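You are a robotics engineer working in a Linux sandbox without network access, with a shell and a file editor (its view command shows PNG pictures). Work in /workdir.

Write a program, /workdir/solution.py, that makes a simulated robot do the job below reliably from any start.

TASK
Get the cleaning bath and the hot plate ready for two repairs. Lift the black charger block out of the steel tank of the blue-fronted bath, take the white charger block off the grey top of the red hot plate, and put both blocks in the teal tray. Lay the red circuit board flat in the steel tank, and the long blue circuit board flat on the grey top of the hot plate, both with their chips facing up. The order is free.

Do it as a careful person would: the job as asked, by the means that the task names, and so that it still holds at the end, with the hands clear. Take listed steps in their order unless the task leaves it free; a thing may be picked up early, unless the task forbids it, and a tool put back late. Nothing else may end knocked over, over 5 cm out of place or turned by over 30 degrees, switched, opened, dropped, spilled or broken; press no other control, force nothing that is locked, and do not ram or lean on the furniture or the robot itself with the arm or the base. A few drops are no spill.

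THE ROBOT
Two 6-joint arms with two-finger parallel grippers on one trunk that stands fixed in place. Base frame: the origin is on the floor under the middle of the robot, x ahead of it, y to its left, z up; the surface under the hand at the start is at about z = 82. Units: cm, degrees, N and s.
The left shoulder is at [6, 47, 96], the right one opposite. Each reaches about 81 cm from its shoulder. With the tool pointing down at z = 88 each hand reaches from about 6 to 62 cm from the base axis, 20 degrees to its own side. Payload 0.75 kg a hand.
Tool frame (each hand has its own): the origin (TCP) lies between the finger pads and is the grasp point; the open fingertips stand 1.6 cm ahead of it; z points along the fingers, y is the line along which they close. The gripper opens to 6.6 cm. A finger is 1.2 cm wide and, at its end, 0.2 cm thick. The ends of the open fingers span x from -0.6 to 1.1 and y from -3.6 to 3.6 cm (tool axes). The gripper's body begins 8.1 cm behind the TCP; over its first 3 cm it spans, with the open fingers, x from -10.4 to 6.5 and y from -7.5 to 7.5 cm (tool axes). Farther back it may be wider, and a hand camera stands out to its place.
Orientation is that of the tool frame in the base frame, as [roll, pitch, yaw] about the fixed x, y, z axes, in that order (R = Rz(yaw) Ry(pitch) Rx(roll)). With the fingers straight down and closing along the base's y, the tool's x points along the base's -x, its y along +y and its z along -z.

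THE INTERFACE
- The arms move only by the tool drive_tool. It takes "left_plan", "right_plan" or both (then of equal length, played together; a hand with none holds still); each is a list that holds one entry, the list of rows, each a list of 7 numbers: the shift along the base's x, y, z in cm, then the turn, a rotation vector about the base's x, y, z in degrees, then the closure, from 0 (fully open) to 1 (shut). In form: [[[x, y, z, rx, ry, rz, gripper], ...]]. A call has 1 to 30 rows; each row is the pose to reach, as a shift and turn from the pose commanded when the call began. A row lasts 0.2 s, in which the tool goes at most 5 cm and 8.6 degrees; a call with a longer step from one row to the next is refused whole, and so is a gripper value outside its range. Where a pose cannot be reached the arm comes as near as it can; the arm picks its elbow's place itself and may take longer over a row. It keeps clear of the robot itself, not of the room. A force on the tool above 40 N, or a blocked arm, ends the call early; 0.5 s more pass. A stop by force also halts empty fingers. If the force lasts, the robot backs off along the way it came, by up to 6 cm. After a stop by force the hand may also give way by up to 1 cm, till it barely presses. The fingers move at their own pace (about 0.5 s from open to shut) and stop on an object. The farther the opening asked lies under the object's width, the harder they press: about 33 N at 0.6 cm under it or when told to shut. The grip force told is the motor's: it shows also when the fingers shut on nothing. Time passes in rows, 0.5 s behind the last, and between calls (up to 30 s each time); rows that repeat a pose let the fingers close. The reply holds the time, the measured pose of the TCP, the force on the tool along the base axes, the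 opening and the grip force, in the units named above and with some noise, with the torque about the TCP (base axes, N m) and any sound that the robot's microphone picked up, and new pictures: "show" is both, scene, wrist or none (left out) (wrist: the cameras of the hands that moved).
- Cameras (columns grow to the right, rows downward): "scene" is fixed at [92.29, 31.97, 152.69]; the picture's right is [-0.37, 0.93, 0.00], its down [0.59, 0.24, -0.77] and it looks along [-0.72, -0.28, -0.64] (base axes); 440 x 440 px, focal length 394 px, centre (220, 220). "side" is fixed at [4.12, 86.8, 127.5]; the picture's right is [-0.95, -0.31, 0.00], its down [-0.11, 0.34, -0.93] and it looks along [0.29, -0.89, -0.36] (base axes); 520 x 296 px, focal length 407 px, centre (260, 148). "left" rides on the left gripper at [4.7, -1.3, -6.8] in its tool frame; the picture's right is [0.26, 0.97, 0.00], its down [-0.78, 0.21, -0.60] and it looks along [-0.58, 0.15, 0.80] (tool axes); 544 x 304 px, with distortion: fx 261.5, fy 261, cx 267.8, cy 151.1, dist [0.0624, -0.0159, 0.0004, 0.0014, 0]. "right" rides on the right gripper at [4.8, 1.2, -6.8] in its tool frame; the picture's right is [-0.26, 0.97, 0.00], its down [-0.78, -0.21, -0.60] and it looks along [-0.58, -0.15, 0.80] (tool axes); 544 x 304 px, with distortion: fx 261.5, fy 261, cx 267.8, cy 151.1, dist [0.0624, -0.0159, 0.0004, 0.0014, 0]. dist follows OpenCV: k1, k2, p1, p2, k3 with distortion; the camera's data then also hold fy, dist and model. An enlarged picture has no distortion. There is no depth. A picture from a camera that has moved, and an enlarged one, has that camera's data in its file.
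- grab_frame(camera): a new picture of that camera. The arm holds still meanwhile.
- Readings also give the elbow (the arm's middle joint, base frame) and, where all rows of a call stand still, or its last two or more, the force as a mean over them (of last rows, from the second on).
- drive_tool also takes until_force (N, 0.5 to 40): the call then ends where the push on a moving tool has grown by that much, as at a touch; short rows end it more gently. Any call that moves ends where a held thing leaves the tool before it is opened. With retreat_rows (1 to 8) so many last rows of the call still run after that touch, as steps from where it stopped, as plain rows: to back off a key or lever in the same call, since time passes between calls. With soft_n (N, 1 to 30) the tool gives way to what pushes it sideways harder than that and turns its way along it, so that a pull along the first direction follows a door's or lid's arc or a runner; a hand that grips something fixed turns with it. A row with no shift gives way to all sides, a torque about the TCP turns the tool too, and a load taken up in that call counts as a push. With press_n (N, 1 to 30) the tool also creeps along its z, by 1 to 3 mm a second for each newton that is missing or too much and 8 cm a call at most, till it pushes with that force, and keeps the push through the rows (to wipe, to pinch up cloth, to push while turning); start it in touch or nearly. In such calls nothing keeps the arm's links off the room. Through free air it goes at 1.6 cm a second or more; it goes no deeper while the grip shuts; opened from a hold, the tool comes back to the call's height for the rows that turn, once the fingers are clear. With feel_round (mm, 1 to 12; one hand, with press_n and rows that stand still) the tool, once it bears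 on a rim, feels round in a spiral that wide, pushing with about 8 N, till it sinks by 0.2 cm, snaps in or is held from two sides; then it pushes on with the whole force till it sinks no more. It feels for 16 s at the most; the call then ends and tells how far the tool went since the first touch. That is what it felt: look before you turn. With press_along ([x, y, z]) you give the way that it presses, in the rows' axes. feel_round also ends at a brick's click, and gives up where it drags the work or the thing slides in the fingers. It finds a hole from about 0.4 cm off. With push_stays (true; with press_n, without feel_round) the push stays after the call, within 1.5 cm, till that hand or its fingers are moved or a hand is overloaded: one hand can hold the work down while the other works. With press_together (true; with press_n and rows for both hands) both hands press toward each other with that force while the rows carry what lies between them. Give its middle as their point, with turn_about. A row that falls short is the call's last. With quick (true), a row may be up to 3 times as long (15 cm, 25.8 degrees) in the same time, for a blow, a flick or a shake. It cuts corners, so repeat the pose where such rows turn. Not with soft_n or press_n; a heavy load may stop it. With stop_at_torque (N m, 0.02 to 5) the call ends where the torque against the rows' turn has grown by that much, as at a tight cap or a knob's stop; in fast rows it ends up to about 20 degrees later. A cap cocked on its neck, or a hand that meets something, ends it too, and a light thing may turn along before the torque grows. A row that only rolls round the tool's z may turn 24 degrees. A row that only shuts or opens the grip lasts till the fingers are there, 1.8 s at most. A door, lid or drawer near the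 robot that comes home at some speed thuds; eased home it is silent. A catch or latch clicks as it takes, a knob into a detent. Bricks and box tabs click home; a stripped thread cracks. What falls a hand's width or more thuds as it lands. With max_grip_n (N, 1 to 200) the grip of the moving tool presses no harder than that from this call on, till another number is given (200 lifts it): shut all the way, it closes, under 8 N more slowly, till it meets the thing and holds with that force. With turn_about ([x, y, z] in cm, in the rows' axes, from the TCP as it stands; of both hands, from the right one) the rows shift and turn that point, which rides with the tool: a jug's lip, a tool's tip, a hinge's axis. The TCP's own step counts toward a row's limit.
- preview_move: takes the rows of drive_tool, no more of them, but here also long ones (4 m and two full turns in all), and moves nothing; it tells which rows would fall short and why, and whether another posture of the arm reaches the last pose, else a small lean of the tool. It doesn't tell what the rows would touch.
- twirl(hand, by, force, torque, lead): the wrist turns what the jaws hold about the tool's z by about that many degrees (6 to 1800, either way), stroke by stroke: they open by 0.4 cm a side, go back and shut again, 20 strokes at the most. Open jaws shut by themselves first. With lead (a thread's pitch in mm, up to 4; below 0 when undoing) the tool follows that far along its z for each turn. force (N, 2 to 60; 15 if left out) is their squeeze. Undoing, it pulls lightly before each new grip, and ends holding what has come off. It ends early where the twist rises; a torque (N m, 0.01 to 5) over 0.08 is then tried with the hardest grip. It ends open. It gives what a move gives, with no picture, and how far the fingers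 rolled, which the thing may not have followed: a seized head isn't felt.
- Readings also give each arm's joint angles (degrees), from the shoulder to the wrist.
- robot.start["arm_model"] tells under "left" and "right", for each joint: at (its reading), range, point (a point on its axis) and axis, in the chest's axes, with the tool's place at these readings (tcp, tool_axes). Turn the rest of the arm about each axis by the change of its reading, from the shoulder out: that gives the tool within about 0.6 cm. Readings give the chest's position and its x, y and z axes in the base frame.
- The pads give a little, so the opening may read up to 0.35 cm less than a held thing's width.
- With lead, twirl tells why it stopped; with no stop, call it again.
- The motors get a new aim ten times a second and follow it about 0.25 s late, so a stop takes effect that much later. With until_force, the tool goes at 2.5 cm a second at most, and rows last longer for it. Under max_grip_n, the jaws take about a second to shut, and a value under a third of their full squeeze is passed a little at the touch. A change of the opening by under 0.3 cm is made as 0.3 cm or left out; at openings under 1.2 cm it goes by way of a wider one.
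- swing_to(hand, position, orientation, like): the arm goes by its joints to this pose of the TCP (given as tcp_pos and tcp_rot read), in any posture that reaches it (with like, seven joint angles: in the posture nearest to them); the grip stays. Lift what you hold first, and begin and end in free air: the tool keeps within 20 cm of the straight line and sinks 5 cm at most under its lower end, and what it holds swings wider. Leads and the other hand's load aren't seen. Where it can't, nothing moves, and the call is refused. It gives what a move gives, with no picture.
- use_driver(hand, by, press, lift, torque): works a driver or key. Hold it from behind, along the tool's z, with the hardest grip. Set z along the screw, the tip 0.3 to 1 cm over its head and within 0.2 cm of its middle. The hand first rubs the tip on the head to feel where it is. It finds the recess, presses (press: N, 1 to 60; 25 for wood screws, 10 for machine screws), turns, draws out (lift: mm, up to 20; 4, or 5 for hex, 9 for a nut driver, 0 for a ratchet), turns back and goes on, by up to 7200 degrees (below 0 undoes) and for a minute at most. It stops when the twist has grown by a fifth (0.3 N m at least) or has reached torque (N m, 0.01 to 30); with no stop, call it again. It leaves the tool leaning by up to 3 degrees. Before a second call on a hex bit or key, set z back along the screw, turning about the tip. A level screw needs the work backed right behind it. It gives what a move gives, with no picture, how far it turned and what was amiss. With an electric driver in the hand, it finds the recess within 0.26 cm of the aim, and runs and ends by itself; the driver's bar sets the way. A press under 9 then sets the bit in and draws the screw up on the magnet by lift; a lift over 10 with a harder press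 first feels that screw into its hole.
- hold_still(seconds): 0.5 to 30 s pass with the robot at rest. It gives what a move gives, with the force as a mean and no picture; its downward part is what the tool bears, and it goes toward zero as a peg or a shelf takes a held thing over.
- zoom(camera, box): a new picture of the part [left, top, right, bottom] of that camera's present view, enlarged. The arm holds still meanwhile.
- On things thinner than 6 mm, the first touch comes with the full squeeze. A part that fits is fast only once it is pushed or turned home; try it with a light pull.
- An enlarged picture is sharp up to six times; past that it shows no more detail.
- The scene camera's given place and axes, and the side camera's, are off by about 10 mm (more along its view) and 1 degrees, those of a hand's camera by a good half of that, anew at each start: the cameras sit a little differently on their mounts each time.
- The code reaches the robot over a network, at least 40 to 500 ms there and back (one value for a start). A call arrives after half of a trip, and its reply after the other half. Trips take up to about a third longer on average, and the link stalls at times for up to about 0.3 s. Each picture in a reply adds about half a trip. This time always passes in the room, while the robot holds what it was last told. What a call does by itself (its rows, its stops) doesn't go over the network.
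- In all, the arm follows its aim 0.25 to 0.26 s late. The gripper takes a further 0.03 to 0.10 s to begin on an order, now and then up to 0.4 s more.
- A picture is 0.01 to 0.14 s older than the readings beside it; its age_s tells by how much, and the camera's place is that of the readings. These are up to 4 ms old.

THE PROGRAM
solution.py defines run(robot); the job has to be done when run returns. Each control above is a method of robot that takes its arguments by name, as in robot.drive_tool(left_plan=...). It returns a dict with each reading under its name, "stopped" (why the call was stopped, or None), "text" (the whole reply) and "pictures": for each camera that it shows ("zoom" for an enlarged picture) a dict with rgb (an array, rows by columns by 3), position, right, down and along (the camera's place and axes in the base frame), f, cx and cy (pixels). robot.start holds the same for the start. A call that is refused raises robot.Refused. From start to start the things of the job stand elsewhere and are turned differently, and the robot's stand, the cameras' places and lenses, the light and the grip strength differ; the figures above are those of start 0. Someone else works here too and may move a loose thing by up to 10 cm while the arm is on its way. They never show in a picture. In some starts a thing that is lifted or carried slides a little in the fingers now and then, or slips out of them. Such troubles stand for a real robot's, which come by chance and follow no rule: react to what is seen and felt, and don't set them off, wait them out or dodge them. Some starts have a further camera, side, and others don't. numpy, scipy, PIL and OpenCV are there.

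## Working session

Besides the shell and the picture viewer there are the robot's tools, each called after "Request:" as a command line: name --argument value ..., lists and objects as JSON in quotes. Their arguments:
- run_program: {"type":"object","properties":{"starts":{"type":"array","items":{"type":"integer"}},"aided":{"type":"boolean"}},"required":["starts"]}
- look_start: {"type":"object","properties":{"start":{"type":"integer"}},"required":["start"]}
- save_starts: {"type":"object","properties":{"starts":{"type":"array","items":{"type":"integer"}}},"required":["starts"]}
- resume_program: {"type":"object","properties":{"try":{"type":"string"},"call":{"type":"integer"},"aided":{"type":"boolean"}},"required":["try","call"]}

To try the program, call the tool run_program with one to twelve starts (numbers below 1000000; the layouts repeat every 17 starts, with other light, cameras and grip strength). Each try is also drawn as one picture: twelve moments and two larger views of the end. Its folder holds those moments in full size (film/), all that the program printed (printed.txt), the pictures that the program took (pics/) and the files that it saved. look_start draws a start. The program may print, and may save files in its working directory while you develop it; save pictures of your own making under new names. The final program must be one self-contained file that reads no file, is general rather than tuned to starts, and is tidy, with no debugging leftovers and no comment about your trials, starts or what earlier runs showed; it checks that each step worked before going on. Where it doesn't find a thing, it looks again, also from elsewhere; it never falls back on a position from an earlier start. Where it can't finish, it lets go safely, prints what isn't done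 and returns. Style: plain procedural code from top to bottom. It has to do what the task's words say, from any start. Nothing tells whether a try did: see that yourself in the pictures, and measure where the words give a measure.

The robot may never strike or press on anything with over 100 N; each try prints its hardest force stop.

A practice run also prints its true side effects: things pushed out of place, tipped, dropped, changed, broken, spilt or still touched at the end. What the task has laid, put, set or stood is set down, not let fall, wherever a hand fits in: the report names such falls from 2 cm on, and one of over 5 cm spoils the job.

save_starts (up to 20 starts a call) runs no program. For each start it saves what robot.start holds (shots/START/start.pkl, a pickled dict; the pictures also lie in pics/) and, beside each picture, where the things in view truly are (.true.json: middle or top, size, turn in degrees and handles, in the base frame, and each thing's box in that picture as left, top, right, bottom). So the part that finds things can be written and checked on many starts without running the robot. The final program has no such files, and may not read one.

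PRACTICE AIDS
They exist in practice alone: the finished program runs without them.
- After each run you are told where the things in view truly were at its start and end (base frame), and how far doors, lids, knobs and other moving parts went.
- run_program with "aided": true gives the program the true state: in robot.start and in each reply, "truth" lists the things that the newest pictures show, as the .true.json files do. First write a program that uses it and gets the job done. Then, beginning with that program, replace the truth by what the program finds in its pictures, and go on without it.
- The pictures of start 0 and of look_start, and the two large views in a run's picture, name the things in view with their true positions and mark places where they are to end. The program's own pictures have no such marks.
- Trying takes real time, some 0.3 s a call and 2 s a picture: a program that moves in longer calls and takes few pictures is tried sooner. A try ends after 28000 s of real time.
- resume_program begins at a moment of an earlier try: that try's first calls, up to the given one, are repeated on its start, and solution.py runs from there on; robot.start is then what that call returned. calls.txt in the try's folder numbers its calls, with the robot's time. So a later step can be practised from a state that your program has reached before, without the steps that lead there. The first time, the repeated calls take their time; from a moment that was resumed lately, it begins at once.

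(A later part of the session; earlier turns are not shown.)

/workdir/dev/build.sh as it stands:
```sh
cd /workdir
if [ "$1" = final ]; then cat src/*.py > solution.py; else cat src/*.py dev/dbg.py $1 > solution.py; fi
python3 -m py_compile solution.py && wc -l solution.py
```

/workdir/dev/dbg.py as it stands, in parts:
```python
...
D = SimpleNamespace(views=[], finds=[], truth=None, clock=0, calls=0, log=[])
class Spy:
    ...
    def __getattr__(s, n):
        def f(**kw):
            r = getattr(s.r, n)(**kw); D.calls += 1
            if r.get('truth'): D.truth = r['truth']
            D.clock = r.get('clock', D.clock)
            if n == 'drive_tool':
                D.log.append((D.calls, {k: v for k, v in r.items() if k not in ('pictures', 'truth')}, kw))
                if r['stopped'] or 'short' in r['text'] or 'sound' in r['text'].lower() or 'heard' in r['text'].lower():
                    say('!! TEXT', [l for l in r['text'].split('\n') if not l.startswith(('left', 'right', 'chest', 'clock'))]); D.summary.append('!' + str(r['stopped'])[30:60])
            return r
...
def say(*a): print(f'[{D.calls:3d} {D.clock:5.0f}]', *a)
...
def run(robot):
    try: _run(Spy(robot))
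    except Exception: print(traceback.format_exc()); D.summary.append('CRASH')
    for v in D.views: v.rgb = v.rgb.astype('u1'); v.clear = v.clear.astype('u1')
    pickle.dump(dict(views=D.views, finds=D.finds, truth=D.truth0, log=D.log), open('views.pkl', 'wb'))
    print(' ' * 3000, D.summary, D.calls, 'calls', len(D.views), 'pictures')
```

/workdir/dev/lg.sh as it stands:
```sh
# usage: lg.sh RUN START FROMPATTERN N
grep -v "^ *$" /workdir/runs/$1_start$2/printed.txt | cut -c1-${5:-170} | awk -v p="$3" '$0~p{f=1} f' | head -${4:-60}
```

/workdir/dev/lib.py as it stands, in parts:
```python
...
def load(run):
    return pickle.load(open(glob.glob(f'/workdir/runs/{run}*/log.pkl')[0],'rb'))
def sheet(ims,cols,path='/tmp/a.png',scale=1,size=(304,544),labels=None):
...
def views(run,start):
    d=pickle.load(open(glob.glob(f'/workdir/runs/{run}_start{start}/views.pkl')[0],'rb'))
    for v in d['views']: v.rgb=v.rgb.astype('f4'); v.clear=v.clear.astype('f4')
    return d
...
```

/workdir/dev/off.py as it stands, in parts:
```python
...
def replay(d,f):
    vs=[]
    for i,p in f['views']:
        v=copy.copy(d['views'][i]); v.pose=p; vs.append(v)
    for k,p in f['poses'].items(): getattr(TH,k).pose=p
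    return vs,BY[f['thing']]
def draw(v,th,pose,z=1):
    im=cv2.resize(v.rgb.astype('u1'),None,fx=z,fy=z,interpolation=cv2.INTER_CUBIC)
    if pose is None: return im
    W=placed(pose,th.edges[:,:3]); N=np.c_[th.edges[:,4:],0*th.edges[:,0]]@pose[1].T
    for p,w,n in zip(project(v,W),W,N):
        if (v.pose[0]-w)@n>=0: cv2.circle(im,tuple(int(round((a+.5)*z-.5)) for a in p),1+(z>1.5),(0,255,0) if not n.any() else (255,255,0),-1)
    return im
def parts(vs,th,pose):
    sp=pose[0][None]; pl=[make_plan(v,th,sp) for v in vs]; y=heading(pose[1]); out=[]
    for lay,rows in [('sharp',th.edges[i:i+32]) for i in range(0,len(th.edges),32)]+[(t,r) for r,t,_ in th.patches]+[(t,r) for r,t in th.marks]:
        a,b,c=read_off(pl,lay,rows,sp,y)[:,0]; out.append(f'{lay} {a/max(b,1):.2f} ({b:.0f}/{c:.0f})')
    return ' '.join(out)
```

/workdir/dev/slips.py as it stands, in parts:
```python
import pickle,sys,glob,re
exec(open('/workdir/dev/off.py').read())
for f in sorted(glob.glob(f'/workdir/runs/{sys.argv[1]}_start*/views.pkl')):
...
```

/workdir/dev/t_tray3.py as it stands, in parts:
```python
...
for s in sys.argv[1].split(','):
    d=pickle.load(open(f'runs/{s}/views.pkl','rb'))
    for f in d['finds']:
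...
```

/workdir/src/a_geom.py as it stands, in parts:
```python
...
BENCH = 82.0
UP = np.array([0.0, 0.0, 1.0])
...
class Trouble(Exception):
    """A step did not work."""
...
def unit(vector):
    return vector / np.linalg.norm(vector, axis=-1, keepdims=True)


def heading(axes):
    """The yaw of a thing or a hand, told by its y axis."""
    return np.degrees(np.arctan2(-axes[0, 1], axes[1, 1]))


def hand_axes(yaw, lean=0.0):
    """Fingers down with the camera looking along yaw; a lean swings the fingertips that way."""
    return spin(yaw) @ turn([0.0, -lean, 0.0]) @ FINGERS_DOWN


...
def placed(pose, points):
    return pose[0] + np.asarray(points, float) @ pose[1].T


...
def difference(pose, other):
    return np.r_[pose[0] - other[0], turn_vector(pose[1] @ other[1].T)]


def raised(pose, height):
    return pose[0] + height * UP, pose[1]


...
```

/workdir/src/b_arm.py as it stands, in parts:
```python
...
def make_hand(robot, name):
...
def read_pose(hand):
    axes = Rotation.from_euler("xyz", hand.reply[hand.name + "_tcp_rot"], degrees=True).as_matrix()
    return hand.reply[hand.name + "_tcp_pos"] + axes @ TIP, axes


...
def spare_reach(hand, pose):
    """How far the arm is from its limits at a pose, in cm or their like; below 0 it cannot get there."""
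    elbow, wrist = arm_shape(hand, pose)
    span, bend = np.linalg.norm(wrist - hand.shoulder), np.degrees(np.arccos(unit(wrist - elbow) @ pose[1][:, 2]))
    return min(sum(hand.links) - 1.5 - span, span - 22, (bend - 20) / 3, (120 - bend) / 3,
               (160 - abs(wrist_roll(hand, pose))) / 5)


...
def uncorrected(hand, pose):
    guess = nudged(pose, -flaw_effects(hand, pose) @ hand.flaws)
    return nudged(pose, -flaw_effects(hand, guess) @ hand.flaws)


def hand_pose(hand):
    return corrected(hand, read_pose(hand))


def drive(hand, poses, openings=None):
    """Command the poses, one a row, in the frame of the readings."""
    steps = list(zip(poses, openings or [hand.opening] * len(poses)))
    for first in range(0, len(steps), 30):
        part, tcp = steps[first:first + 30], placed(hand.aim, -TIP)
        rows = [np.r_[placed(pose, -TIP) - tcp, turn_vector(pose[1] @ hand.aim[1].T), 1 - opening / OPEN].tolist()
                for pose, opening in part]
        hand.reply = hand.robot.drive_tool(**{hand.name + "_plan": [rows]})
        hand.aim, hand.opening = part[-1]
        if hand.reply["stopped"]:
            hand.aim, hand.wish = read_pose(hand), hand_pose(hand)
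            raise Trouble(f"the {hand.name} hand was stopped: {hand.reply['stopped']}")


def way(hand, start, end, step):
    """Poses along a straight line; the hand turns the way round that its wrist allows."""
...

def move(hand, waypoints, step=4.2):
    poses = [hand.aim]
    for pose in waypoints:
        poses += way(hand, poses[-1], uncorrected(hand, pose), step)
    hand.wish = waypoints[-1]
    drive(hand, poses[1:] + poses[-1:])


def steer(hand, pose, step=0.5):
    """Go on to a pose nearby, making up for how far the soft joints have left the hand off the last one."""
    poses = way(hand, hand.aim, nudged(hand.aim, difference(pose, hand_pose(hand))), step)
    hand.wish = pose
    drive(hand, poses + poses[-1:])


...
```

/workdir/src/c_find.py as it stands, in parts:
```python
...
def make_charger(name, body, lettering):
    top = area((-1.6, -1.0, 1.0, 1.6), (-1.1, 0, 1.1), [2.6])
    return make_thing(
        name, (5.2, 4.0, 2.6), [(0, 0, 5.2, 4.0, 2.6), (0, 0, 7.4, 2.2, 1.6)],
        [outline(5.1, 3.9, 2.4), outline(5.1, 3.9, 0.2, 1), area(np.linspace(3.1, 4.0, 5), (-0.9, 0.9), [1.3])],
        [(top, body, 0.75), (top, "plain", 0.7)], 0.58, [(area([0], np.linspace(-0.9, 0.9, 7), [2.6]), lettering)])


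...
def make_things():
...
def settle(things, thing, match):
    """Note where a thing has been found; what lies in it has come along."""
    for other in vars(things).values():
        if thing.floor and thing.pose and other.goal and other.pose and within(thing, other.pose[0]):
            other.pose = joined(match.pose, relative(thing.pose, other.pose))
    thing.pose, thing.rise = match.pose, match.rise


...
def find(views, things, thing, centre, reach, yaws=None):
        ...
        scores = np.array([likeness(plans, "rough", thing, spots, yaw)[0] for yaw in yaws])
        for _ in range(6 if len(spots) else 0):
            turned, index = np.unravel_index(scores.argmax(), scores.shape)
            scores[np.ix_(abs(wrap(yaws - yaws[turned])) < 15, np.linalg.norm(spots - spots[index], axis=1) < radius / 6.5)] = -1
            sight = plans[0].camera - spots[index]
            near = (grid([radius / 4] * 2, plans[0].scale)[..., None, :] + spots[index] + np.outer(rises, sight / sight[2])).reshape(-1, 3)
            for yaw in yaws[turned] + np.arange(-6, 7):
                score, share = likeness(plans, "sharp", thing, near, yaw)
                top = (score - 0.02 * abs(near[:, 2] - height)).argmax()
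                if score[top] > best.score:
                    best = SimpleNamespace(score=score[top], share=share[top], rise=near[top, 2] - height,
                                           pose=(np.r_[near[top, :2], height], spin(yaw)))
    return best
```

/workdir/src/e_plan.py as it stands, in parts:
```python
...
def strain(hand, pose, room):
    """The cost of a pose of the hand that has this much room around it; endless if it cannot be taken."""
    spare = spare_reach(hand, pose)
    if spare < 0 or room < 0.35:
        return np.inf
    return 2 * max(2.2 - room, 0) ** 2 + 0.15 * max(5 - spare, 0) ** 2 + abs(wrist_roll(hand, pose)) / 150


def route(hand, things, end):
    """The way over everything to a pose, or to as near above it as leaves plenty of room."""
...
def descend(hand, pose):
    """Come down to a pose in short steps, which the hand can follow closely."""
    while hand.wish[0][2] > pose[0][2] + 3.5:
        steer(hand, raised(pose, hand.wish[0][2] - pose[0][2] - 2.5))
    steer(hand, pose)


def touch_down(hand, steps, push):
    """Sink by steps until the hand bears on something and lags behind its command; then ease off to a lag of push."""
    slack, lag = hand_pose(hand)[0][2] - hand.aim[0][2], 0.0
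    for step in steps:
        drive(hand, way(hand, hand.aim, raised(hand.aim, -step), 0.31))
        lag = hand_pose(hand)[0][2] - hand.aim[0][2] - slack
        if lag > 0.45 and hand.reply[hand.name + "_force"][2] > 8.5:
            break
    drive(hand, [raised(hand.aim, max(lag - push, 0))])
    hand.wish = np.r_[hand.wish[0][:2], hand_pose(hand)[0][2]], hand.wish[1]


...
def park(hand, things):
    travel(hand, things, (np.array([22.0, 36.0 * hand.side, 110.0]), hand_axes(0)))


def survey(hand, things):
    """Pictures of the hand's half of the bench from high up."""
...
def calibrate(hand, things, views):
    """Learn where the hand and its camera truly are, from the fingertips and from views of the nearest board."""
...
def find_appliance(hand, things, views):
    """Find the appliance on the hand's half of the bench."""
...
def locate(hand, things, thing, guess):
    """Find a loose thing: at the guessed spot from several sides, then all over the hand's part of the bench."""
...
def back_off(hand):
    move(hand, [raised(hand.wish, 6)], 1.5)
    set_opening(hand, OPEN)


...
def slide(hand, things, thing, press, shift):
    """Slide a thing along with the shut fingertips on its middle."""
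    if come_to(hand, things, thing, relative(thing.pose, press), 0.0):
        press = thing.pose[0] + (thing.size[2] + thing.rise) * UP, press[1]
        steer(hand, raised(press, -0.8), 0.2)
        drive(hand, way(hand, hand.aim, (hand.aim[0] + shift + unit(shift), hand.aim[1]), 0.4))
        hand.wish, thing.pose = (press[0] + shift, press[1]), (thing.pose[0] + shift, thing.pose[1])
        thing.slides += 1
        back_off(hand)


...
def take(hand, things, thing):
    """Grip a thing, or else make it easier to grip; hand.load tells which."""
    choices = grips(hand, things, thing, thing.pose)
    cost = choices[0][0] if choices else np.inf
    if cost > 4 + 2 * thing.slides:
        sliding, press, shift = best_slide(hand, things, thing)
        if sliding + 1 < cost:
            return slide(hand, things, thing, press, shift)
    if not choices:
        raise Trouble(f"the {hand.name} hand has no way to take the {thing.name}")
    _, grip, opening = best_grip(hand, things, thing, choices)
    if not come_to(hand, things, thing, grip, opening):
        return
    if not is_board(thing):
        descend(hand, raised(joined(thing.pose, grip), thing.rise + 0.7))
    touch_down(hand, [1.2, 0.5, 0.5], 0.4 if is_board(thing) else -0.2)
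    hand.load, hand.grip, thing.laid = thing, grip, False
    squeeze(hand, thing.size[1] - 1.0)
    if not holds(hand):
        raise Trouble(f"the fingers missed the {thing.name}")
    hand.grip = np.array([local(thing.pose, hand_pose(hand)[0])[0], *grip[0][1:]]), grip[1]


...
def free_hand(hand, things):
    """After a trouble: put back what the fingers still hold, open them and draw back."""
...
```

```bash
cd /workdir && sh dev/lg.sh 011 29 "^.29[5-9] " 13 150; sh dev/lg.sh 011 34 "^.33[4-9] " 13 150; grep -h -A1 "touch from" runs/011_start{20,25,31}/printed.txt | grep -o "(.*|" | paste - - | awk '{print $1,$2}' | tr '\n' ' ' | sed 's/([-0-9.]*,[-0-9.]*,//g; s/| /,/g' | cut -c1-700
```

```text
[296   592]   find black charger v[66] r14 0.77/1.00 (36.8,33.3,91.2|-3) rise -0.4 1.8s
[296   592] TRUTH black charger (36.8,33.3,91.2|-3) [([36.6, 33.1, 92.5], 2, [91.1, 93.9], -92.0, [4.0, 5.2, 2.6]), ([40.3, 5.9, 83.8], 1, [82.4, 85.1
[296   592] grip 2.2 (array([0. , 0. , 0.2]), np.float64(-0.0), np.float64(0.0)) 6.6 0.5s
[297   596]     travel left (36.8,33.3,100.4|-3) -> (36.8,33.3,100.4|-3) err [-0.05 -0.09  0.69 -1.2  -0.52 -0.17] gap 6.6
[298   599]     steer (36.8,33.3,97.9|-3) err [-0.04 -0.02 -0.03 -0.16  0.21  0.31] F [2.2, 0.2, 7.4]
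[299   599]   find black charger v[67] r1.4 0.80/1.00 (37.3,33.4,91.2|-2) rise -1.2 0.2s
[300   601]     steer (37.3,33.4,94.8|-2) err [ 0.2   0.02 -0.07  0.52 -0.12  0.08] F [2.9, -0.5, 6.2]
[301   601]   find black charger v[68] r1.4 0.78/0.98 (37.3,33.5,91.2|-3) rise -1.2 0.2s
[301   601]     opening 6.6 gap 6.6 0.0 (37.5,33.4,94.7|-2)
[302   603]     steer (37.3,33.5,93.8|-3) err [-0.1   0.01  0.02  0.12  0.1  -0.03] F [2.0, -2.2, 6.3]
[303   604]     steer (37.3,33.5,93.0|-3) err [-0.13  0.12  0.    0.11  0.01 -0.14] F [2.1, -1.2, 6.6]
[304   606]     steer (37.3,33.5,90.9|-3) err [ 0.19 -0.01  0.49 -0.23 -0.57  0.04] F [4.9, -2.8, 20.6]
[304   606]     touch from (37.5,33.5,91.4|-3) err [ 0.19 -0.01  0.49 -0.23 -0.57  0.04] F [4.9, -2.8, 20.6]
[335   594]   find black charger v[75] r14 0.73/1.00 (36.8,38.6,91.2|-9) rise 0.4 1.6s
[335   594] TRUTH black charger (36.8,38.6,91.2|-9) [([37.1, 38.3, 92.5], 2, [91.1, 93.9], -99.0, [4.0, 5.2, 2.6]), ([40.7, 5.5, 83.8], 1, [82.4, 85.1
[335   594] grip 1.8 (array([0. , 0. , 0.2]), np.float64(-0.0), np.float64(0.0)) 6.6 0.2s
[336   597]     travel left (36.8,38.6,101.2|-9) -> (36.8,38.6,101.2|-9) err [-0.06 -0.08  0.94 -1.11 -0.42 -0.45] gap 6.59
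[337   600]     steer (36.8,38.6,98.7|-9) err [ 0.05  0.11 -0.02 -0.    0.01  0.58] F [0.5, 1.8, 7.2]
[338   600]   find black charger v[76] r1.4 0.65/0.64 (36.4,38.2,91.2|-6) rise 1.2 0.2s
[339   602]     steer (36.4,38.2,97.2|-6) err [-0.04  0.06 -0.04  0.07  0.19 -0.42] F [1.8, 0.6, 7.1]
[340   602]   find black charger v[77] r1.4 0.78/1.00 (37.5,38.6,91.2|-8) rise -1.2 0.1s
[340   602]     opening 6.6 gap 6.59 0.0 (36.3,38.2,97.2|-6)
[341   605]     steer (37.5,38.6,93.8|-8) err [-0.05 -0.19 -0.08 -0.13 -0.28 -0.03] F [0.3, -2.0, 6.8]
[342   606]     steer (37.5,38.6,93.0|-8) err [ 0.01  0.01 -0.04  0.02  0.1   0.17] F [-1.8, -0.5, 4.1]
[343   608]     steer (37.5,38.6,90.9|-8) err [ 0.16 -0.04  0.48 -0.13 -0.28  0.27] F [4.0, -2.0, 18.0]
[343   608]     touch from (37.7,38.5,91.4|-8) err [ 0.16 -0.04  0.48 -0.13 -0.28  0.27] F [4.0, -2.0, 18.0]
92.0,91.8,92.3,91.9,83.2,82.9,84.2,83.0,83.2,82.4,83.6,82.4,92.4,91.7,92.6,91.7,91.6,91.6,92.1,91.7,83.2,82.7,85.2,85.2,82.7,82.7,85.7,83.2,83.4,82.4,92.6,91.5,92.7,91.5,92.4,91.3,82.7,82.7,84.1,82.8,84.9,84.5,84.9,84.4,85.1,83.8,85.1,83.8,84.5,83.6,84.9,83.9,82.6,82.6,84.5,83.0,92.2,92.0,92.1,91.7,84.2,83.5,84.2,83.6,83.3,82.6,92.1,91.3,92.4,91.4,91.5,91.5,83.3,82.3,84.1,82.8,82.8,81.9,92.4,91.4,92.6,91.5,
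```

```bash
cd /workdir && cat > dev/show.py <<'E'
# usage: show.py RUN_START:view,view ...   crops around the match of the finds on those views
exec(open('/workdir/dev/off.py').read())
ims=[];lab=[]; Z=float(sys.argv[1])
for a in sys.argv[2:]:
    s,vs_=a.split(':'); d=pickle.load(open(f'runs/{s}/views.pkl','rb'))
    for i in map(int,vs_.split(',')):
        f=[f for f in d['finds'] if f['views'][0][0]==i][-1]; vs,th=replay(d,f); v=vs[0]; r=f['r']
        v.rgb=v.rgb.astype('f4'); v.clear=v.clear.astype('f4')
        ims.append(draw(v,th,r.pose and raised(r.pose,r.rise),Z)); lab.append(f'{s[4:]} v{i} {th.name} {r.score:.2f}/{r.share:.2f}')
        if r.pose: print(lab[-1],re.sub(r' \(.*?\)','',parts(vs,th,raised(r.pose,r.rise))))
sheet(ims,3 if Z<=1 else 2,size=ims[0].shape[:2],labels=lab)
E
sed -i '1s/$/, re/' dev/off.py; for s in 20 21 25; do echo == $s; awk '/DROP (black|white)/{n=0} {if($0~/find (black|white)/ && n++<9) print}' runs/011_start$s/printed.txt | tail -n 22 | awk '{printf "%s %s %s %s %s; ", $4,$6,$7,$8,$9}' | sed 's/charger//g' | cut -c1-1100; echo; done
```

```text
== 20
find  v[26] r1.4 0.74/0.96; find  v[27] r1.4 0.72/1.00; white v[29] r14 0.52/0.70 (42.7,-25.7,91.2|76); white v[30] r14 0.94/1.00 (42.7,-25.4,91.2|72); white v[31] r1.4 0.74/1.00 (42.7,-25.4,91.2|75); white v[32] r1.4 0.71/1.00 (42.8,-25.4,91.2|76); white v[34] r14 0.83/1.00 (39.7,0.6,82.4|57); white v[35] r1.4 0.83/0.92 (39.8,0.6,82.4|57); white v[36] r1.4 0.67/0.90 (39.8,0.6,82.4|57); white v[38] r14 0.89/1.00 (39.2,-0.2,82.4|59); black v[51] r14 0.73/1.00 (36.1,32.6,91.2|-6); black v[52] r1.4 0.80/0.98 (37.1,32.8,91.2|-5); black v[53] r1.4 0.70/0.78 (37.1,32.9,91.2|-5); black v[55] r14 0.53/0.67 (42.4,19.7,82.0|81); black v[56] r14 0.43/0.45 (41.5,27.1,91.2|-180); black v[57] r14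 0.41/1.00 (41.0,18.3,82.0|-180); black v[58] r14 0.40/0.53 (44.1,12.0,82.4|-90); black v[59] r14 0.48/0.48 (49.8,6.5,82.0|-2); black v[60] r14 0.46/0.93 (41.8,16.9,82.0|89); black v[61] r14 0.44/0.38 (44.0,19.1,82.0|77); black v[62] r14 0.61/0.45 (44.1,12.2,82.4|176); black v[63] r14 0.43/1.00 (42.4,17.3,82.0|-12); 

== 21
white v[39] r1.4 0.70/0.88 (44.5,-16.1,82.0|-6); white v[40] r1.4 0.69/0.94 (44.6,-16.2,82.0|-10); white v[45] r14 0.30/0.48 (45.1,-10.9,82.0|-140); white v[46] r14 0.29/0.19 (46.5,-10.5,82.0|-158); white v[47] r14 0.41/0.36 (33.8,-0.4,82.0|90); white v[48] r14 0.45/0.53 (42.0,-0.9,82.4|71); white v[49] r14 0.57/0.64 (33.3,4.7,82.0|88); white v[50] r14 0.40/0.79 (39.1,5.6,82.4|61); white v[51] r14 0.49/0.34 (38.3,-15.1,82.0|-24); white v[52] r14 0.41/0.41 (47.0,-21.7,82.0|-174); white v[53] r14 0.40/0.36 (45.9,-12.8,82.0|-89); black v[86] r14 0.66/0.52 (30.4,1.8,82.0|-54); black v[87] r14 0.84/1.00 (30.8,1.5,82.0|-53); black v[88] r1.4 0.88/0.91 (30.7,1.5,82.0|-55); black v[89] r1.4 0.85/0.93 (30.6,1.5,82.0|-54); black v[91] r14 0.72/1.00 (37.2,5.3,82.0|-52); black v[92] r1.4 0.65/0.80 (37.0,5.1,82.0|-52); black v[93] r1.4 0.60/0.86 (37.0,5.0,82.0|-52); black v[95] r14 0.67/1.00 (36.3,6.0,82.0|-57); black v[96] r1.4 0.66/0.78 (36.4,5.6,82.0|-58); black v[97] r1.4 0.64/0.80 (36.2,5.8,82.0|-59); black v[99] r14 0.86/1.00 (29.7,-7.4,82.4|-70); 

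== 25
white v[29] r14 0.70/0.45 (40.5,-14.5,82.0|-151); white v[30] r14 0.73/1.00 (41.0,-14.6,82.0|29); white v[31] r1.4 0.80/0.71 (40.7,-14.1,82.0|31); white v[32] r1.4 0.70/0.79 (40.7,-14.1,82.0|29); white v[34] r14 0.68/1.00 (39.7,-11.5,82.0|-5); white v[35] r1.4 0.65/0.94 (40.0,-11.4,82.0|-5); white v[36] r1.4 0.53/0.96 (39.2,-10.9,82.0|-8); white v[38] r14 0.69/1.00 (39.8,-12.2,82.0|-5); white v[39] r1.4 0.64/1.00 (40.2,-12.1,82.0|-1); white v[40] r1.4 0.50/1.00 (41.0,-12.3,82.0|-5); white v[42] r14 0.83/1.00 (39.9,-0.9,82.4|48); black v[51] r14 0.74/1.00 (36.1,32.0,91.2|-5); black v[52] r1.4 0.78/1.00 (37.4,32.3,91.2|-5); black v[55] r14 0.54/0.86 (37.7,10.7,82.4|-95); black v[56] r14 0.55/0.88 (39.4,5.6,82.4|48); black v[57] r14 0.40/1.00 (37.7,3.7,82.4|58); black v[58] r14 0.55/1.00 (39.3,5.7,82.4|48); black v[59] r14 0.46/1.00 (39.5,4.9,82.4|50); black v[60] r14 0.50/1.00 (38.5,10.0,82.4|-1); black v[61] r14 0.55/1.00 (36.8,11.0,82.4|-0); black v[62] r14 0.68/1.00 (39.6,5.2,82.4|51); black v[63] r1.4 0.50/0.70 (39.4,5.7,82.4|50); 
```

```bash
cd /workdir && grep "find white" runs/011_start21/printed.txt | awk '$8>0.55' | sed -n '8,14p' | awk '{printf "%s %s %s; ",$6,$8,$9}'; grep "find black" runs/011_start20/printed.txt | tail -14 | awk '{printf "%s %s %s; ",$6,$8,$9}'; echo; python3 dev/show.py 0.95 011_start20:55,57,63 011_start25:56,62,63 011_start21:52,53,49
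```

```text
v[35] 0.62/0.78 (44.7,-19.9,82.0|-12); v[36] 0.63/0.92 (44.7,-19.9,82.0|-12); v[38] 0.72/1.00 (44.4,-16.1,82.0|-10); v[39] 0.70/0.88 (44.5,-16.1,82.0|-6); v[40] 0.69/0.94 (44.6,-16.2,82.0|-10); v[49] 0.57/0.64 (33.3,4.7,82.0|88); v[61] 0.44/0.38 (44.0,19.1,82.0|77); v[62] 0.61/0.45 (44.1,12.2,82.4|176); v[63] 0.43/1.00 (42.4,17.3,82.0|-12); v[64] 0.45/0.57 (36.8,-1.5,82.4|4); v[65] 0.41/1.00 (36.3,3.0,82.4|90); v[66] 0.38/0.66 (44.1,-2.5,82.4|149); v[67] 0.45/0.71 (42.1,18.2,82.0|75); v[68] 0.40/0.53 (20.9,-2.5,82.0|-1); v[69] 0.35/0.31 (38.2,-2.2,82.4|85); v[70] 0.43/0.60 (41.5,19.4,82.0|-90); v[71] 0.60/0.67 (39.6,18.6,82.0|177); v[72] 0.44/1.00 (33.9,39.7,91.2|-92); v[73] 0.42/1.00 (32.0,25.6,91.2|-107); v[74] 0.49/1.00 (28.6,27.0,82.0|-2); Traceback (most recent call last):
  File "/workdir/dev/show.py", line 2, in <module>
    exec(open('/workdir/dev/off.py').read())
    ~~~~^^^^^^^^^^^^^^^^^^^^^^^^^^^^^^^^^^^^
  File "<string>", line 1, in <module>
NameError: name 're' is not defined. Did you forget to import 're'?
```

View /tmp/a.png

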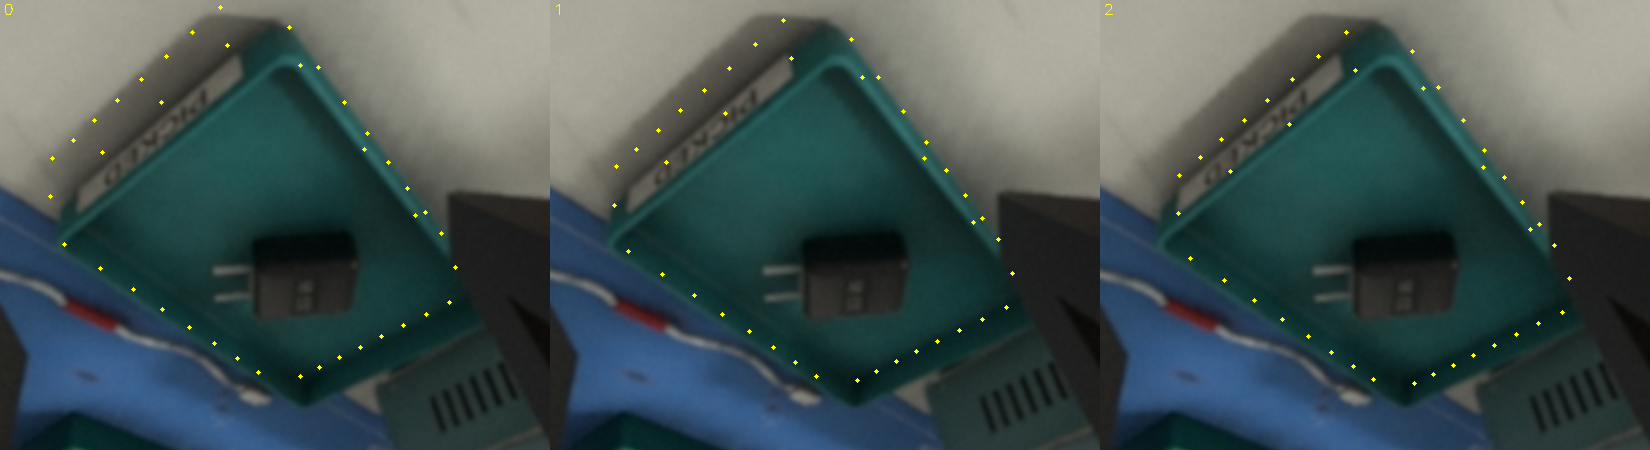

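```bash
cd /workdir && sed -i '1s/, re$//; 1s/^import sys,glob/import sys,glob,re/' dev/off.py && grep -n "!! TEXT \[\]" runs/011_start21/printed.txt | head -4 | tr '\n' ' '; sh dev/lg.sh 011 21 "^.(19[0-9]|20[0-9]) " 40 130 | grep -v find | sed -n '1,9p'; python3 dev/show.py 0.95 011_start20:55,57,63 011_start25:56,62,63 011_start21:52,53,49
```

```text
[190   357]     travel right (29.4,-14.2,97.1|82) -> (29.4,-14.2,97.1|82) err [  6.44   1.63 -12.19  -0.24  -0.83  31.9 ] gap 6.59
[193   362]     travel right (35.3,-18.1,97.1|45) -> (35.3,-18.1,97.1|45) err [  6.17   1.41 -10.85  -0.82  -2.    32.64] gap 6.59
[196   368]     travel right (43.3,-19.7,97.1|-28) -> (43.3,-19.7,97.1|-28) err [  5.73   1.47 -11.04  -3.1    0.71  32.52] gap 6.
[199   375]     travel right (45.0,-14.1,97.1|104) -> (45.0,-14.1,97.1|104) err [  6.65   1.57 -11.17   1.38  -1.03  31.54] gap 6.
[202   381]     travel right (26.8,1.3,97.1|40) -> (26.8,1.3,97.1|40) err [  6.43   1.18 -11.13  -1.2   -2.06  32.16] gap 6.59
[205   387]     travel right (38.7,-6.2,97.5|105) -> (38.7,-6.2,97.5|105) err [  6.48   1.79 -11.07   1.36  -1.11  32.03] gap 6.59
[208   394]     travel right (36.3,3.6,95.4|3) -> (36.3,3.6,95.4|3) err [  6.48   1.51 -10.82 -12.79  -2.23  29.75] gap 6.59
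[211   398] !! TEXT ['stops so far: 2, the hardest at 41 N', 'stopped in row 7 (right hand): the force on the tool passed its limi
[211   398] TRUTH white charger (41.0,-3.5,82.4|39) [([36.6, 28.1, 92.5], 2, [91.1, 93.9], -92.0, [4.0, 5.2, 2.6]), ([48.6, -18.6,
start20 v55 black charger 0.53/0.67 sharp 0.30 sharp 0.63 sharp 0.12 dark 0.73 plain 0.64 lighter 1.00
start20 v57 black charger 0.41/1.00 sharp 0.44 sharp 0.79 sharp 0.21 dark 1.00 plain 1.00 lighter -0.25
start20 v63 black charger 0.43/1.00 sharp 0.70 sharp 0.31 sharp 0.13 dark 1.00 plain 0.75 lighter -0.46
start25 v56 black charger 0.55/0.88 sharp 0.61 sharp 0.48 sharp 0.51 dark 1.00 plain 1.00 lighter 0.02
start25 v62 black charger 0.68/1.00 sharp 0.69 sharp 0.52 sharp 0.68 dark 1.00 plain 0.83 lighter 0.07
start25 v63 black charger 0.50/0.70 sharp 0.75 sharp -0.23 sharp 0.00 dark 1.00 plain 1.00 lighter -0.44
start21 v52 white charger 0.41/0.41 sharp 0.55 sharp 0.27 sharp 0.00 pale 1.00 plain 0.71 darker 0.58
start21 v53 white charger 0.40/0.36 sharp 0.76 sharp 0.23 sharp 0.37 pale 1.00 plain 1.00 darker 0.00
start21 v49 white charger 0.57/0.64 sharp 0.37 sharp 0.58 sharp 0.53 pale 0.78 plain 0.67 darker 0.76
```

View /tmp/a.png

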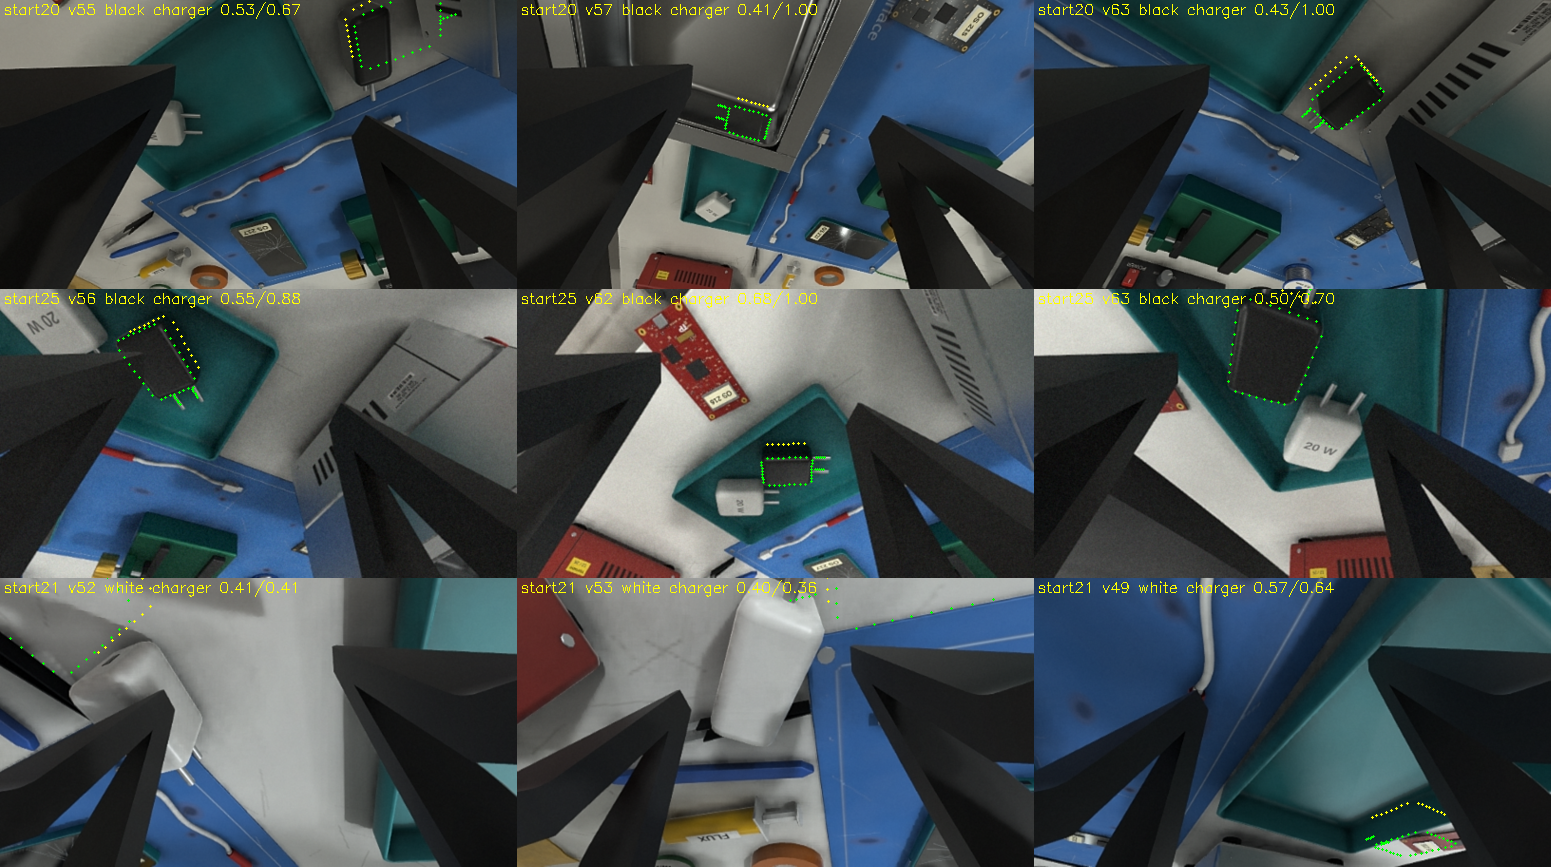

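```bash
cd /workdir && python3 - <<'E'
exec(open('/workdir/dev/off.py').read())
d=pickle.load(open('runs/011_start21/views.pkl','rb')); prev=None
for c,r,kw in d['log']:
    if prev and 'right_plan' in kw:
        rows=np.array(kw['right_plan'][0]); e=np.array(r['right_tcp_pos'])-prev['right_tcp_pos']-rows[-1,:3]
        if np.linalg.norm(e)>2.5 and c<192:
            print(c,len(rows),rows[-1].round(1),prev['right_tcp_pos'],r['right_tcp_pos'],r['right_tcp_rot'],r['right_joint angles'],r['stopped'])
            print('   ',[l[:300] for l in r['text'].split('\n') if not re.match(r'^(left_|right_|chest|clock)',l)])
    prev=r
E
```

```text
136 7 [ 0.3 -0.8  8.2 -0.5 -0.9 -0.1  1. ] [46.21, -16.64, 86.27] [44.95, -17.02, 89.39] [-177.1, -5.0, -151.5] [38.4, 35.0, 0.0, 70.3, -2.0, 80.2, 10.2] None
    ["right joints allow a turn about the tool's z of: [160.0, -180.0]", 'stops so far: 1, the hardest at 41 N']
160 8 [-5.9 -4.  11.3  0.2  0.7 13.1  0. ] [41.88, -4.2, 96.07] [41.73, -4.21, 97.07] [-177.1, -2.4, -141.9] [50.9, 56.4, 0.0, 15.4, -2.4, 111.3, 11.9] None
    ['right hand out of reach, approached as far as the arm can: row 1 (row 1: the arm is stretched; short by 1.2 cm and 0.0 degrees)', "right joints allow a turn about the tool's z of: [160.0, -180.0]", 'stops so far: 1, the hardest at 41 N']
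161 3 [ 0.  -0.  -1.5 -0.  -0.   0.1  0. ] [41.73, -4.21, 97.07] [41.52, -4.5, 92.84] [-176.4, -5.6, -141.7] [50.9, 54.4, 0.0, 27.9, -2.4, 104.0, 11.9] None
    ["right joints allow a turn about the tool's z of: [160.0, -180.0]", 'stops so far: 1, the hardest at 41 N']
163 14 [-10.6   9.6  -2.9   8.2 -24.  -59.    0. ] [41.52, -4.5, 92.84] [31.2, 5.11, 92.52] [179.0, 21.8, 157.9] [71.6, 53.1, 0.0, 33.4, -21.8, 93.6, 92.0] None
    ["right joints allow a turn about the tool's z of: [80.0, -260.0]", 'stops so far: 1, the hardest at 41 N']
175 12 [ -1.6   3.3   1.5  -0.7  -3.8 -60.1   0. ] [43.23, -3.06, 85.27] [43.56, -2.38, 87.32] [-174.6, -0.9, -158.4] [51.3, 67.0, 0.0, 13.4, -4.3, 103.1, 28.8] None
    ['right hand out of reach, approached as far as the arm can: row 3 (row 3: the arm is stretched; short by 0.4 cm and 3.0 degrees)', "right joints allow a turn about the tool's z of: [140.0, -200.0]", 'stops so far: 1, the hardest at 41 N']
```

```bash
cd /workdir && sh dev/lg.sh 011 21 "^.1(0[6-9]|1.) " 42 135 | grep -v "find\|TRUTH\|^white" | cut -c2-135; python3 - <<'E'
exec(open('/workdir/dev/off.py').read())
d=pickle.load(open('runs/011_start21/views.pkl','rb'))
for c,r,kw in d['log']:
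    if c in(114,115,134,135,136): print(c,np.array(kw['right_plan'][0])[-1].round(1),r['right_tcp_pos'],r['right_force'],(r['stopped'] or '')[100:400])
E
```

```text
106   197] slide 3.4 (43.2,-21.0,84.6|90) [2.5  4.33 0.  ] 0.2s
107   201]     travel right (43.2,-21.0,90.8|90) -> (43.2,-21.0,91.3|90) err [-0.01  0.11  0.62  0.67  0.89 -0.13] gap 6.59
108   204]     steer (43.2,-21.0,88.3|90) err [ 0.06 -0.17  0.06 -0.07  0.1  -0.16] F [4.7, 2.3, 6.3]
110   206]     steer (42.5,-20.8,86.8|90) err [-0.04 -0.01 -0.11 -0.07  0.02  0.07] F [3.8, 1.6, 6.0]
112   209]     opening 0.0 gap 0.0 25.6 (42.4,-20.8,86.5|90)
113   211]     steer (43.0,-20.4,85.0|90) err [-0.32 -0.1   0.2  -0.18  0.22  0.02] F [-14.2, -9.3, 6.2]
114   212]     steer (43.0,-20.4,84.2|90) err [ 0.18  0.27  0.97  0.4  -0.59 -0.06] F [-14.5, -9.7, 16.2]
115   216] !! TEXT ['stops so far: 1, the hardest at 41 N', 'stopped in row 12 (right hand): the force on the tool passed its limit at
117   220]     opening 6.6 gap 6.59 0.0 (43.8,-19.8,89.6|90)
118   223]     travel right (34.9,-8.0,106.1|53) -> (34.9,-8.0,106.1|53) err [ 0.18  0.07  0.26 -0.49 -0.62  0.44] gap 6.59
121   228]     travel right (39.5,-22.9,97.1|36) -> (39.5,-22.9,97.1|36) err [ 0.09  0.29 -0.63 -1.63  0.85  0.05] gap 6.59
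123   229] slide 3.0 (45.0,-19.8,84.6|30) [0.  3.5 0. ] 0.2s
124   233]     travel right (45.0,-19.8,90.4|30) -> (45.0,-19.8,94.9|30) err [-0.19  0.05  0.16 -0.77 -0.14  0.49] gap 6.59
125   235]     steer (45.0,-19.8,92.4|30) err [ 0.32  0.24  0.58  0.17 -0.42 -0.14] F [3.0, 3.1, 7.2]
126   237]     steer (45.0,-19.8,89.9|30) err [ 0.   -0.06  0.1  -0.04 -0.08 -0.37] F [3.3, 4.0, 6.2]
127   239]     steer (45.0,-19.8,87.9|30) err [ 0.03 -0.04  0.04 -0.01 -0.19 -0.35] F [3.9, 2.8, 6.4]
129   242]     steer (44.7,-19.9,86.4|29) err [ 0.12 -0.14 -0.07 -0.29  0.13  0.2 ] F [4.4, 2.2, 6.6]
131   244]     opening 0.0 gap 0.0 25.8 (44.7,-20.0,86.2|29)
132   246]     steer (44.7,-19.9,85.4|29) err [ 0.05  0.06  0.1   0.1   0.23 -0.05] F [4.5, 3.0, 6.1]
133   247]     steer (44.7,-19.9,84.6|29) err [ 0.1   0.07  0.61  0.42 -0.4   0.01] F [9.6, 6.2, 17.3]
134   250]     steer (44.7,-19.9,83.4|30) err [ 0.48  0.31  1.81  1.08 -1.86 -0.72] F [2.2, 0.8, 32.2]
137   258]     opening 6.6 gap 6.59 0.2 (44.4,-16.5,88.4|30)
138   261]     travel right (35.2,-8.1,106.1|53) -> (35.2,-8.1,106.1|53) err [ 0.37  0.18  0.28 -0.72 -0.39 -0.48] gap 6.59
141   265]     travel right (41.4,-19.0,97.1|38) -> (41.4,-19.0,97.1|38) err [ 0.05  0.27 -0.83 -1.79  0.92  0.31] gap 6.59
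143   266] grip 4.1 (array([0. , 0. , 0.2]), np.float64(-0.0), np.float64(0.0)) 5.1 1.1s
144   272]     travel right (44.4,-16.1,91.6|-10) -> (44.4,-16.1,91.6|-10) err [-0.09 -0.11  0.47 -1.65  0.44  0.1 ] gap 6.59
145   274]     steer (44.4,-16.1,89.1|-10) err [ 0.14  0.32  0.16  0.38 -0.53  0.01] F [4.7, 5.0, 5.9]
147   276]     steer (44.5,-16.1,86.8|-6) err [ 0.02  0.05  0.16 -0.04 -0.29 -0.16] F [2.6, 3.2, 5.8]
114 [ 0.3  0.1 -1.   0.2 -0.2 -0.   1. ] [43.28, -20.18, 86.23] [-14.5, -9.7, 16.2] 
115 [-0.2 -0.3 -2.2 -0.4  0.6  0.1  1. ] [43.99, -19.76, 86.25] [2.6, 1.8, 0.3] m after the stop); the commanded pose is now the measured one
134 [-0.1 -0.1 -1.8 -0.4  0.4  1.   1. ] [45.58, -20.16, 86.24] [2.2, 0.8, 32.2] 
135 [ 0.   4.5  0.   0.   0.  -0.   1. ] [46.21, -16.64, 86.27] [-14.7, -18.5, 22.5] 
136 [ 0.3 -0.8  8.2 -0.5 -0.9 -0.1  1. ] [44.95, -17.02, 89.39] [-2.2, -2.1, -9.8] 
```

```bash
cd /workdir && python3 - <<'E'
p='src/b_arm.py'; s=open(p).read()
s=s.replace('''        if hand.reply["stopped"]:
            hand.aim, hand.wish = read_pose(hand), hand_pose(hand)
            raise Trouble(f"the {hand.name} hand was stopped: {hand.reply['stopped']}")
''','''        astray = np.linalg.norm(difference(read_pose(hand), hand.aim) * [1, 1, 1, 0.3, 0.3, 0.3]) > 4.5
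        if hand.reply["stopped"] or "out of reach" in hand.reply["text"] or astray:
            hand.aim, hand.wish = read_pose(hand), hand_pose(hand)
            raise Trouble(f"the {hand.name} hand fell short of its aim ({hand.reply['stopped'] or 'out of reach'})")
''')
s=s.replace('''def move(hand, waypoints, step=4.2):
    poses = [hand.aim]
    for pose in waypoints:
        poses += way(hand, poses[-1], uncorrected(hand, pose), step)
    hand.wish = waypoints[-1]
''','''def in_reach(hand, pose):
    """The pose, drawn in toward the shoulder if the arm cannot stretch that far."""
    inward = unit((hand.shoulder - pose[0]) * [1, 1, 0])
    choices = ((pose[0] + distance * inward, pose[1]) for distance in np.arange(0, 15, 0.5))
    return next((choice for choice in choices if spare_reach(hand, uncorrected(hand, choice)) > -0.5), pose)


def move(hand, waypoints, step=4.2):
    poses = [hand.aim]
    for pose in waypoints:
        hand.wish = in_reach(hand, pose)
        poses += way(hand, poses[-1], uncorrected(hand, hand.wish), step)
''')
open(p,'w').write(s)
p='src/c_find.py'; s=open(p).read()
s=s.replace("top = (score - 0.02 * abs(near[:, 2] - height)).argmax()\n                if score[top] > best.score:","score -= 0.7 / radius ** 2 * abs(near[:, 2] - height)\n                top = score.argmax()\n                if score[top] > best.score:")
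s=s.replace("thing.pose, thing.rise = match.pose, match.rise","thing.pose, thing.rise = match.pose, max(match.rise, 0.0)")
s=s.replace('(top, "plain", 0.7)], 0.58,','(top, "plain", 0.7)], 0.55,')
open(p,'w').write(s)
p='src/e_plan.py'; s=open(p).read()
s=s.replace("if spare < 0 or room < 0.35:","if spare < 1 or room < 0.35:")
s=s.replace("drive(hand, [raised(hand.aim, max(lag - push, 0))])","drive(hand, [raised(hand.aim, lag - push)])")
s=s.replace('''        press = thing.pose[0] + (thing.size[2] + thing.rise) * UP, press[1]
        steer(hand, raised(press, -0.8), 0.2)
        drive(hand, way(hand, hand.aim, (hand.aim[0] + shift + unit(shift), hand.aim[1]), 0.4))
        hand.wish, thing.pose = (press[0] + shift, press[1]), (thing.pose[0] + shift, thing.pose[1])
''','''        touch_down(hand, [0.9, 0.5, 0.5, 0.5], 0.9)
        drive(hand, way(hand, hand.aim, (hand.aim[0] + shift + unit(shift), hand.aim[1]), 0.4))
        hand.wish, thing.pose = (hand.wish[0] + shift, hand.wish[1]), (thing.pose[0] + shift, thing.pose[1])
''')
s=s.replace("thing.rise + 0.7))\n    touch_down(hand, [1.2, 0.5, 0.5],","thing.rise + 0.9))\n    touch_down(hand, [1.1, 0.5, 0.5, 0.5],")
open(p,'w').write(s)
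p='dev/dbg.py'; s=open(p).read()
s=s.replace("if not l.startswith(('left', 'right', 'chest', 'clock'))]); D.summary.append('!' + str(r['stopped'])[30:60])","if not l.startswith(('left_', 'right_', 'chest', 'clock', 'stops so')) and 'joints allow' not in l]); D.summary.append('!' + (r['stopped'] or ('-' * 30 + ('short' if 'short' in r['text'] else 'heard')))[30:60])")
s=s.replace("print(' ' * 3000, D.summary,","print(' ' * 1500, D.summary,")
open(p,'w').write(s)
E
cat > dev/x_rim.py <<'E'

# ---- experiment: what becomes of a board let go at the bath's rim
import random
def _run(robot):
    things = make_things(); hands = [make_hand(robot, n) for n in ('left', 'right')]; hand = hands[0]
    park(hands[1], things); views = survey(hand, things); calibrate(hand, things, views); find_appliance(hand, things, views)
    locate(hand, things, things.tray, np.array([43.0, 4.0, BENCH]))
    rnd = random.Random(int(abs(hand.aim[0][0] * 1e5))); th = things.red; spec = None; n = 0
    for _ in range(22):
        try:
            free_hand(hand, things)
            try: locate(hand, things, th, np.array([33.0, 10.0, BENCH]))
            finally:
                if spec:
                    tr = [t for v in D.views[-3:] for t in v.truth if t['name'] == 'logic board' and np.linalg.norm(np.subtract(t['centre'][:2], [34, 20])) < 21][-1:]
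                    D.summary.append(spec + ' -> ' + str([(t['centre'], t['tilt']) for t in tr])); say('RES', D.summary[-1]); spec = None
            if n >= 7: break
            take(hand, things, th)
            if not hand.load: continue
            cl, yaw = rnd.choice([1.3, 4.2]), rnd.choice([0, -35]); ext = 2.3 if yaw == 0 else 4.3; off = rnd.uniform(0.3, ext - 0.3)
            b = things.bath.pose; p = placed(b, [-2.0, -10.75 - off, 14.5 + cl])
            at = p, hand_axes(yaw + heading(b[1]))
            move(hand, [raised(hand.wish, 0.6), raised(hand.wish, 1.8), *route(hand, things, at)]); descend(hand, at)
            n += 1; spec = f'cl{cl} yaw{yaw} off{off:.1f}'
            drive(hand, [hand.aim] * 4, [5.2] * 4); spec += ' ' + str(hand.reply['text'].count('thud'))
            hand.load = None; th.pose = np.r_[p[0], p[1] - 6, BENCH], th.pose[1]; back_off(hand)
        except Lost: break
        except Trouble as t: say('trouble', t)
E
sh dev/build.sh dev/x_rim.py
```

```text
1093 solution.py
```

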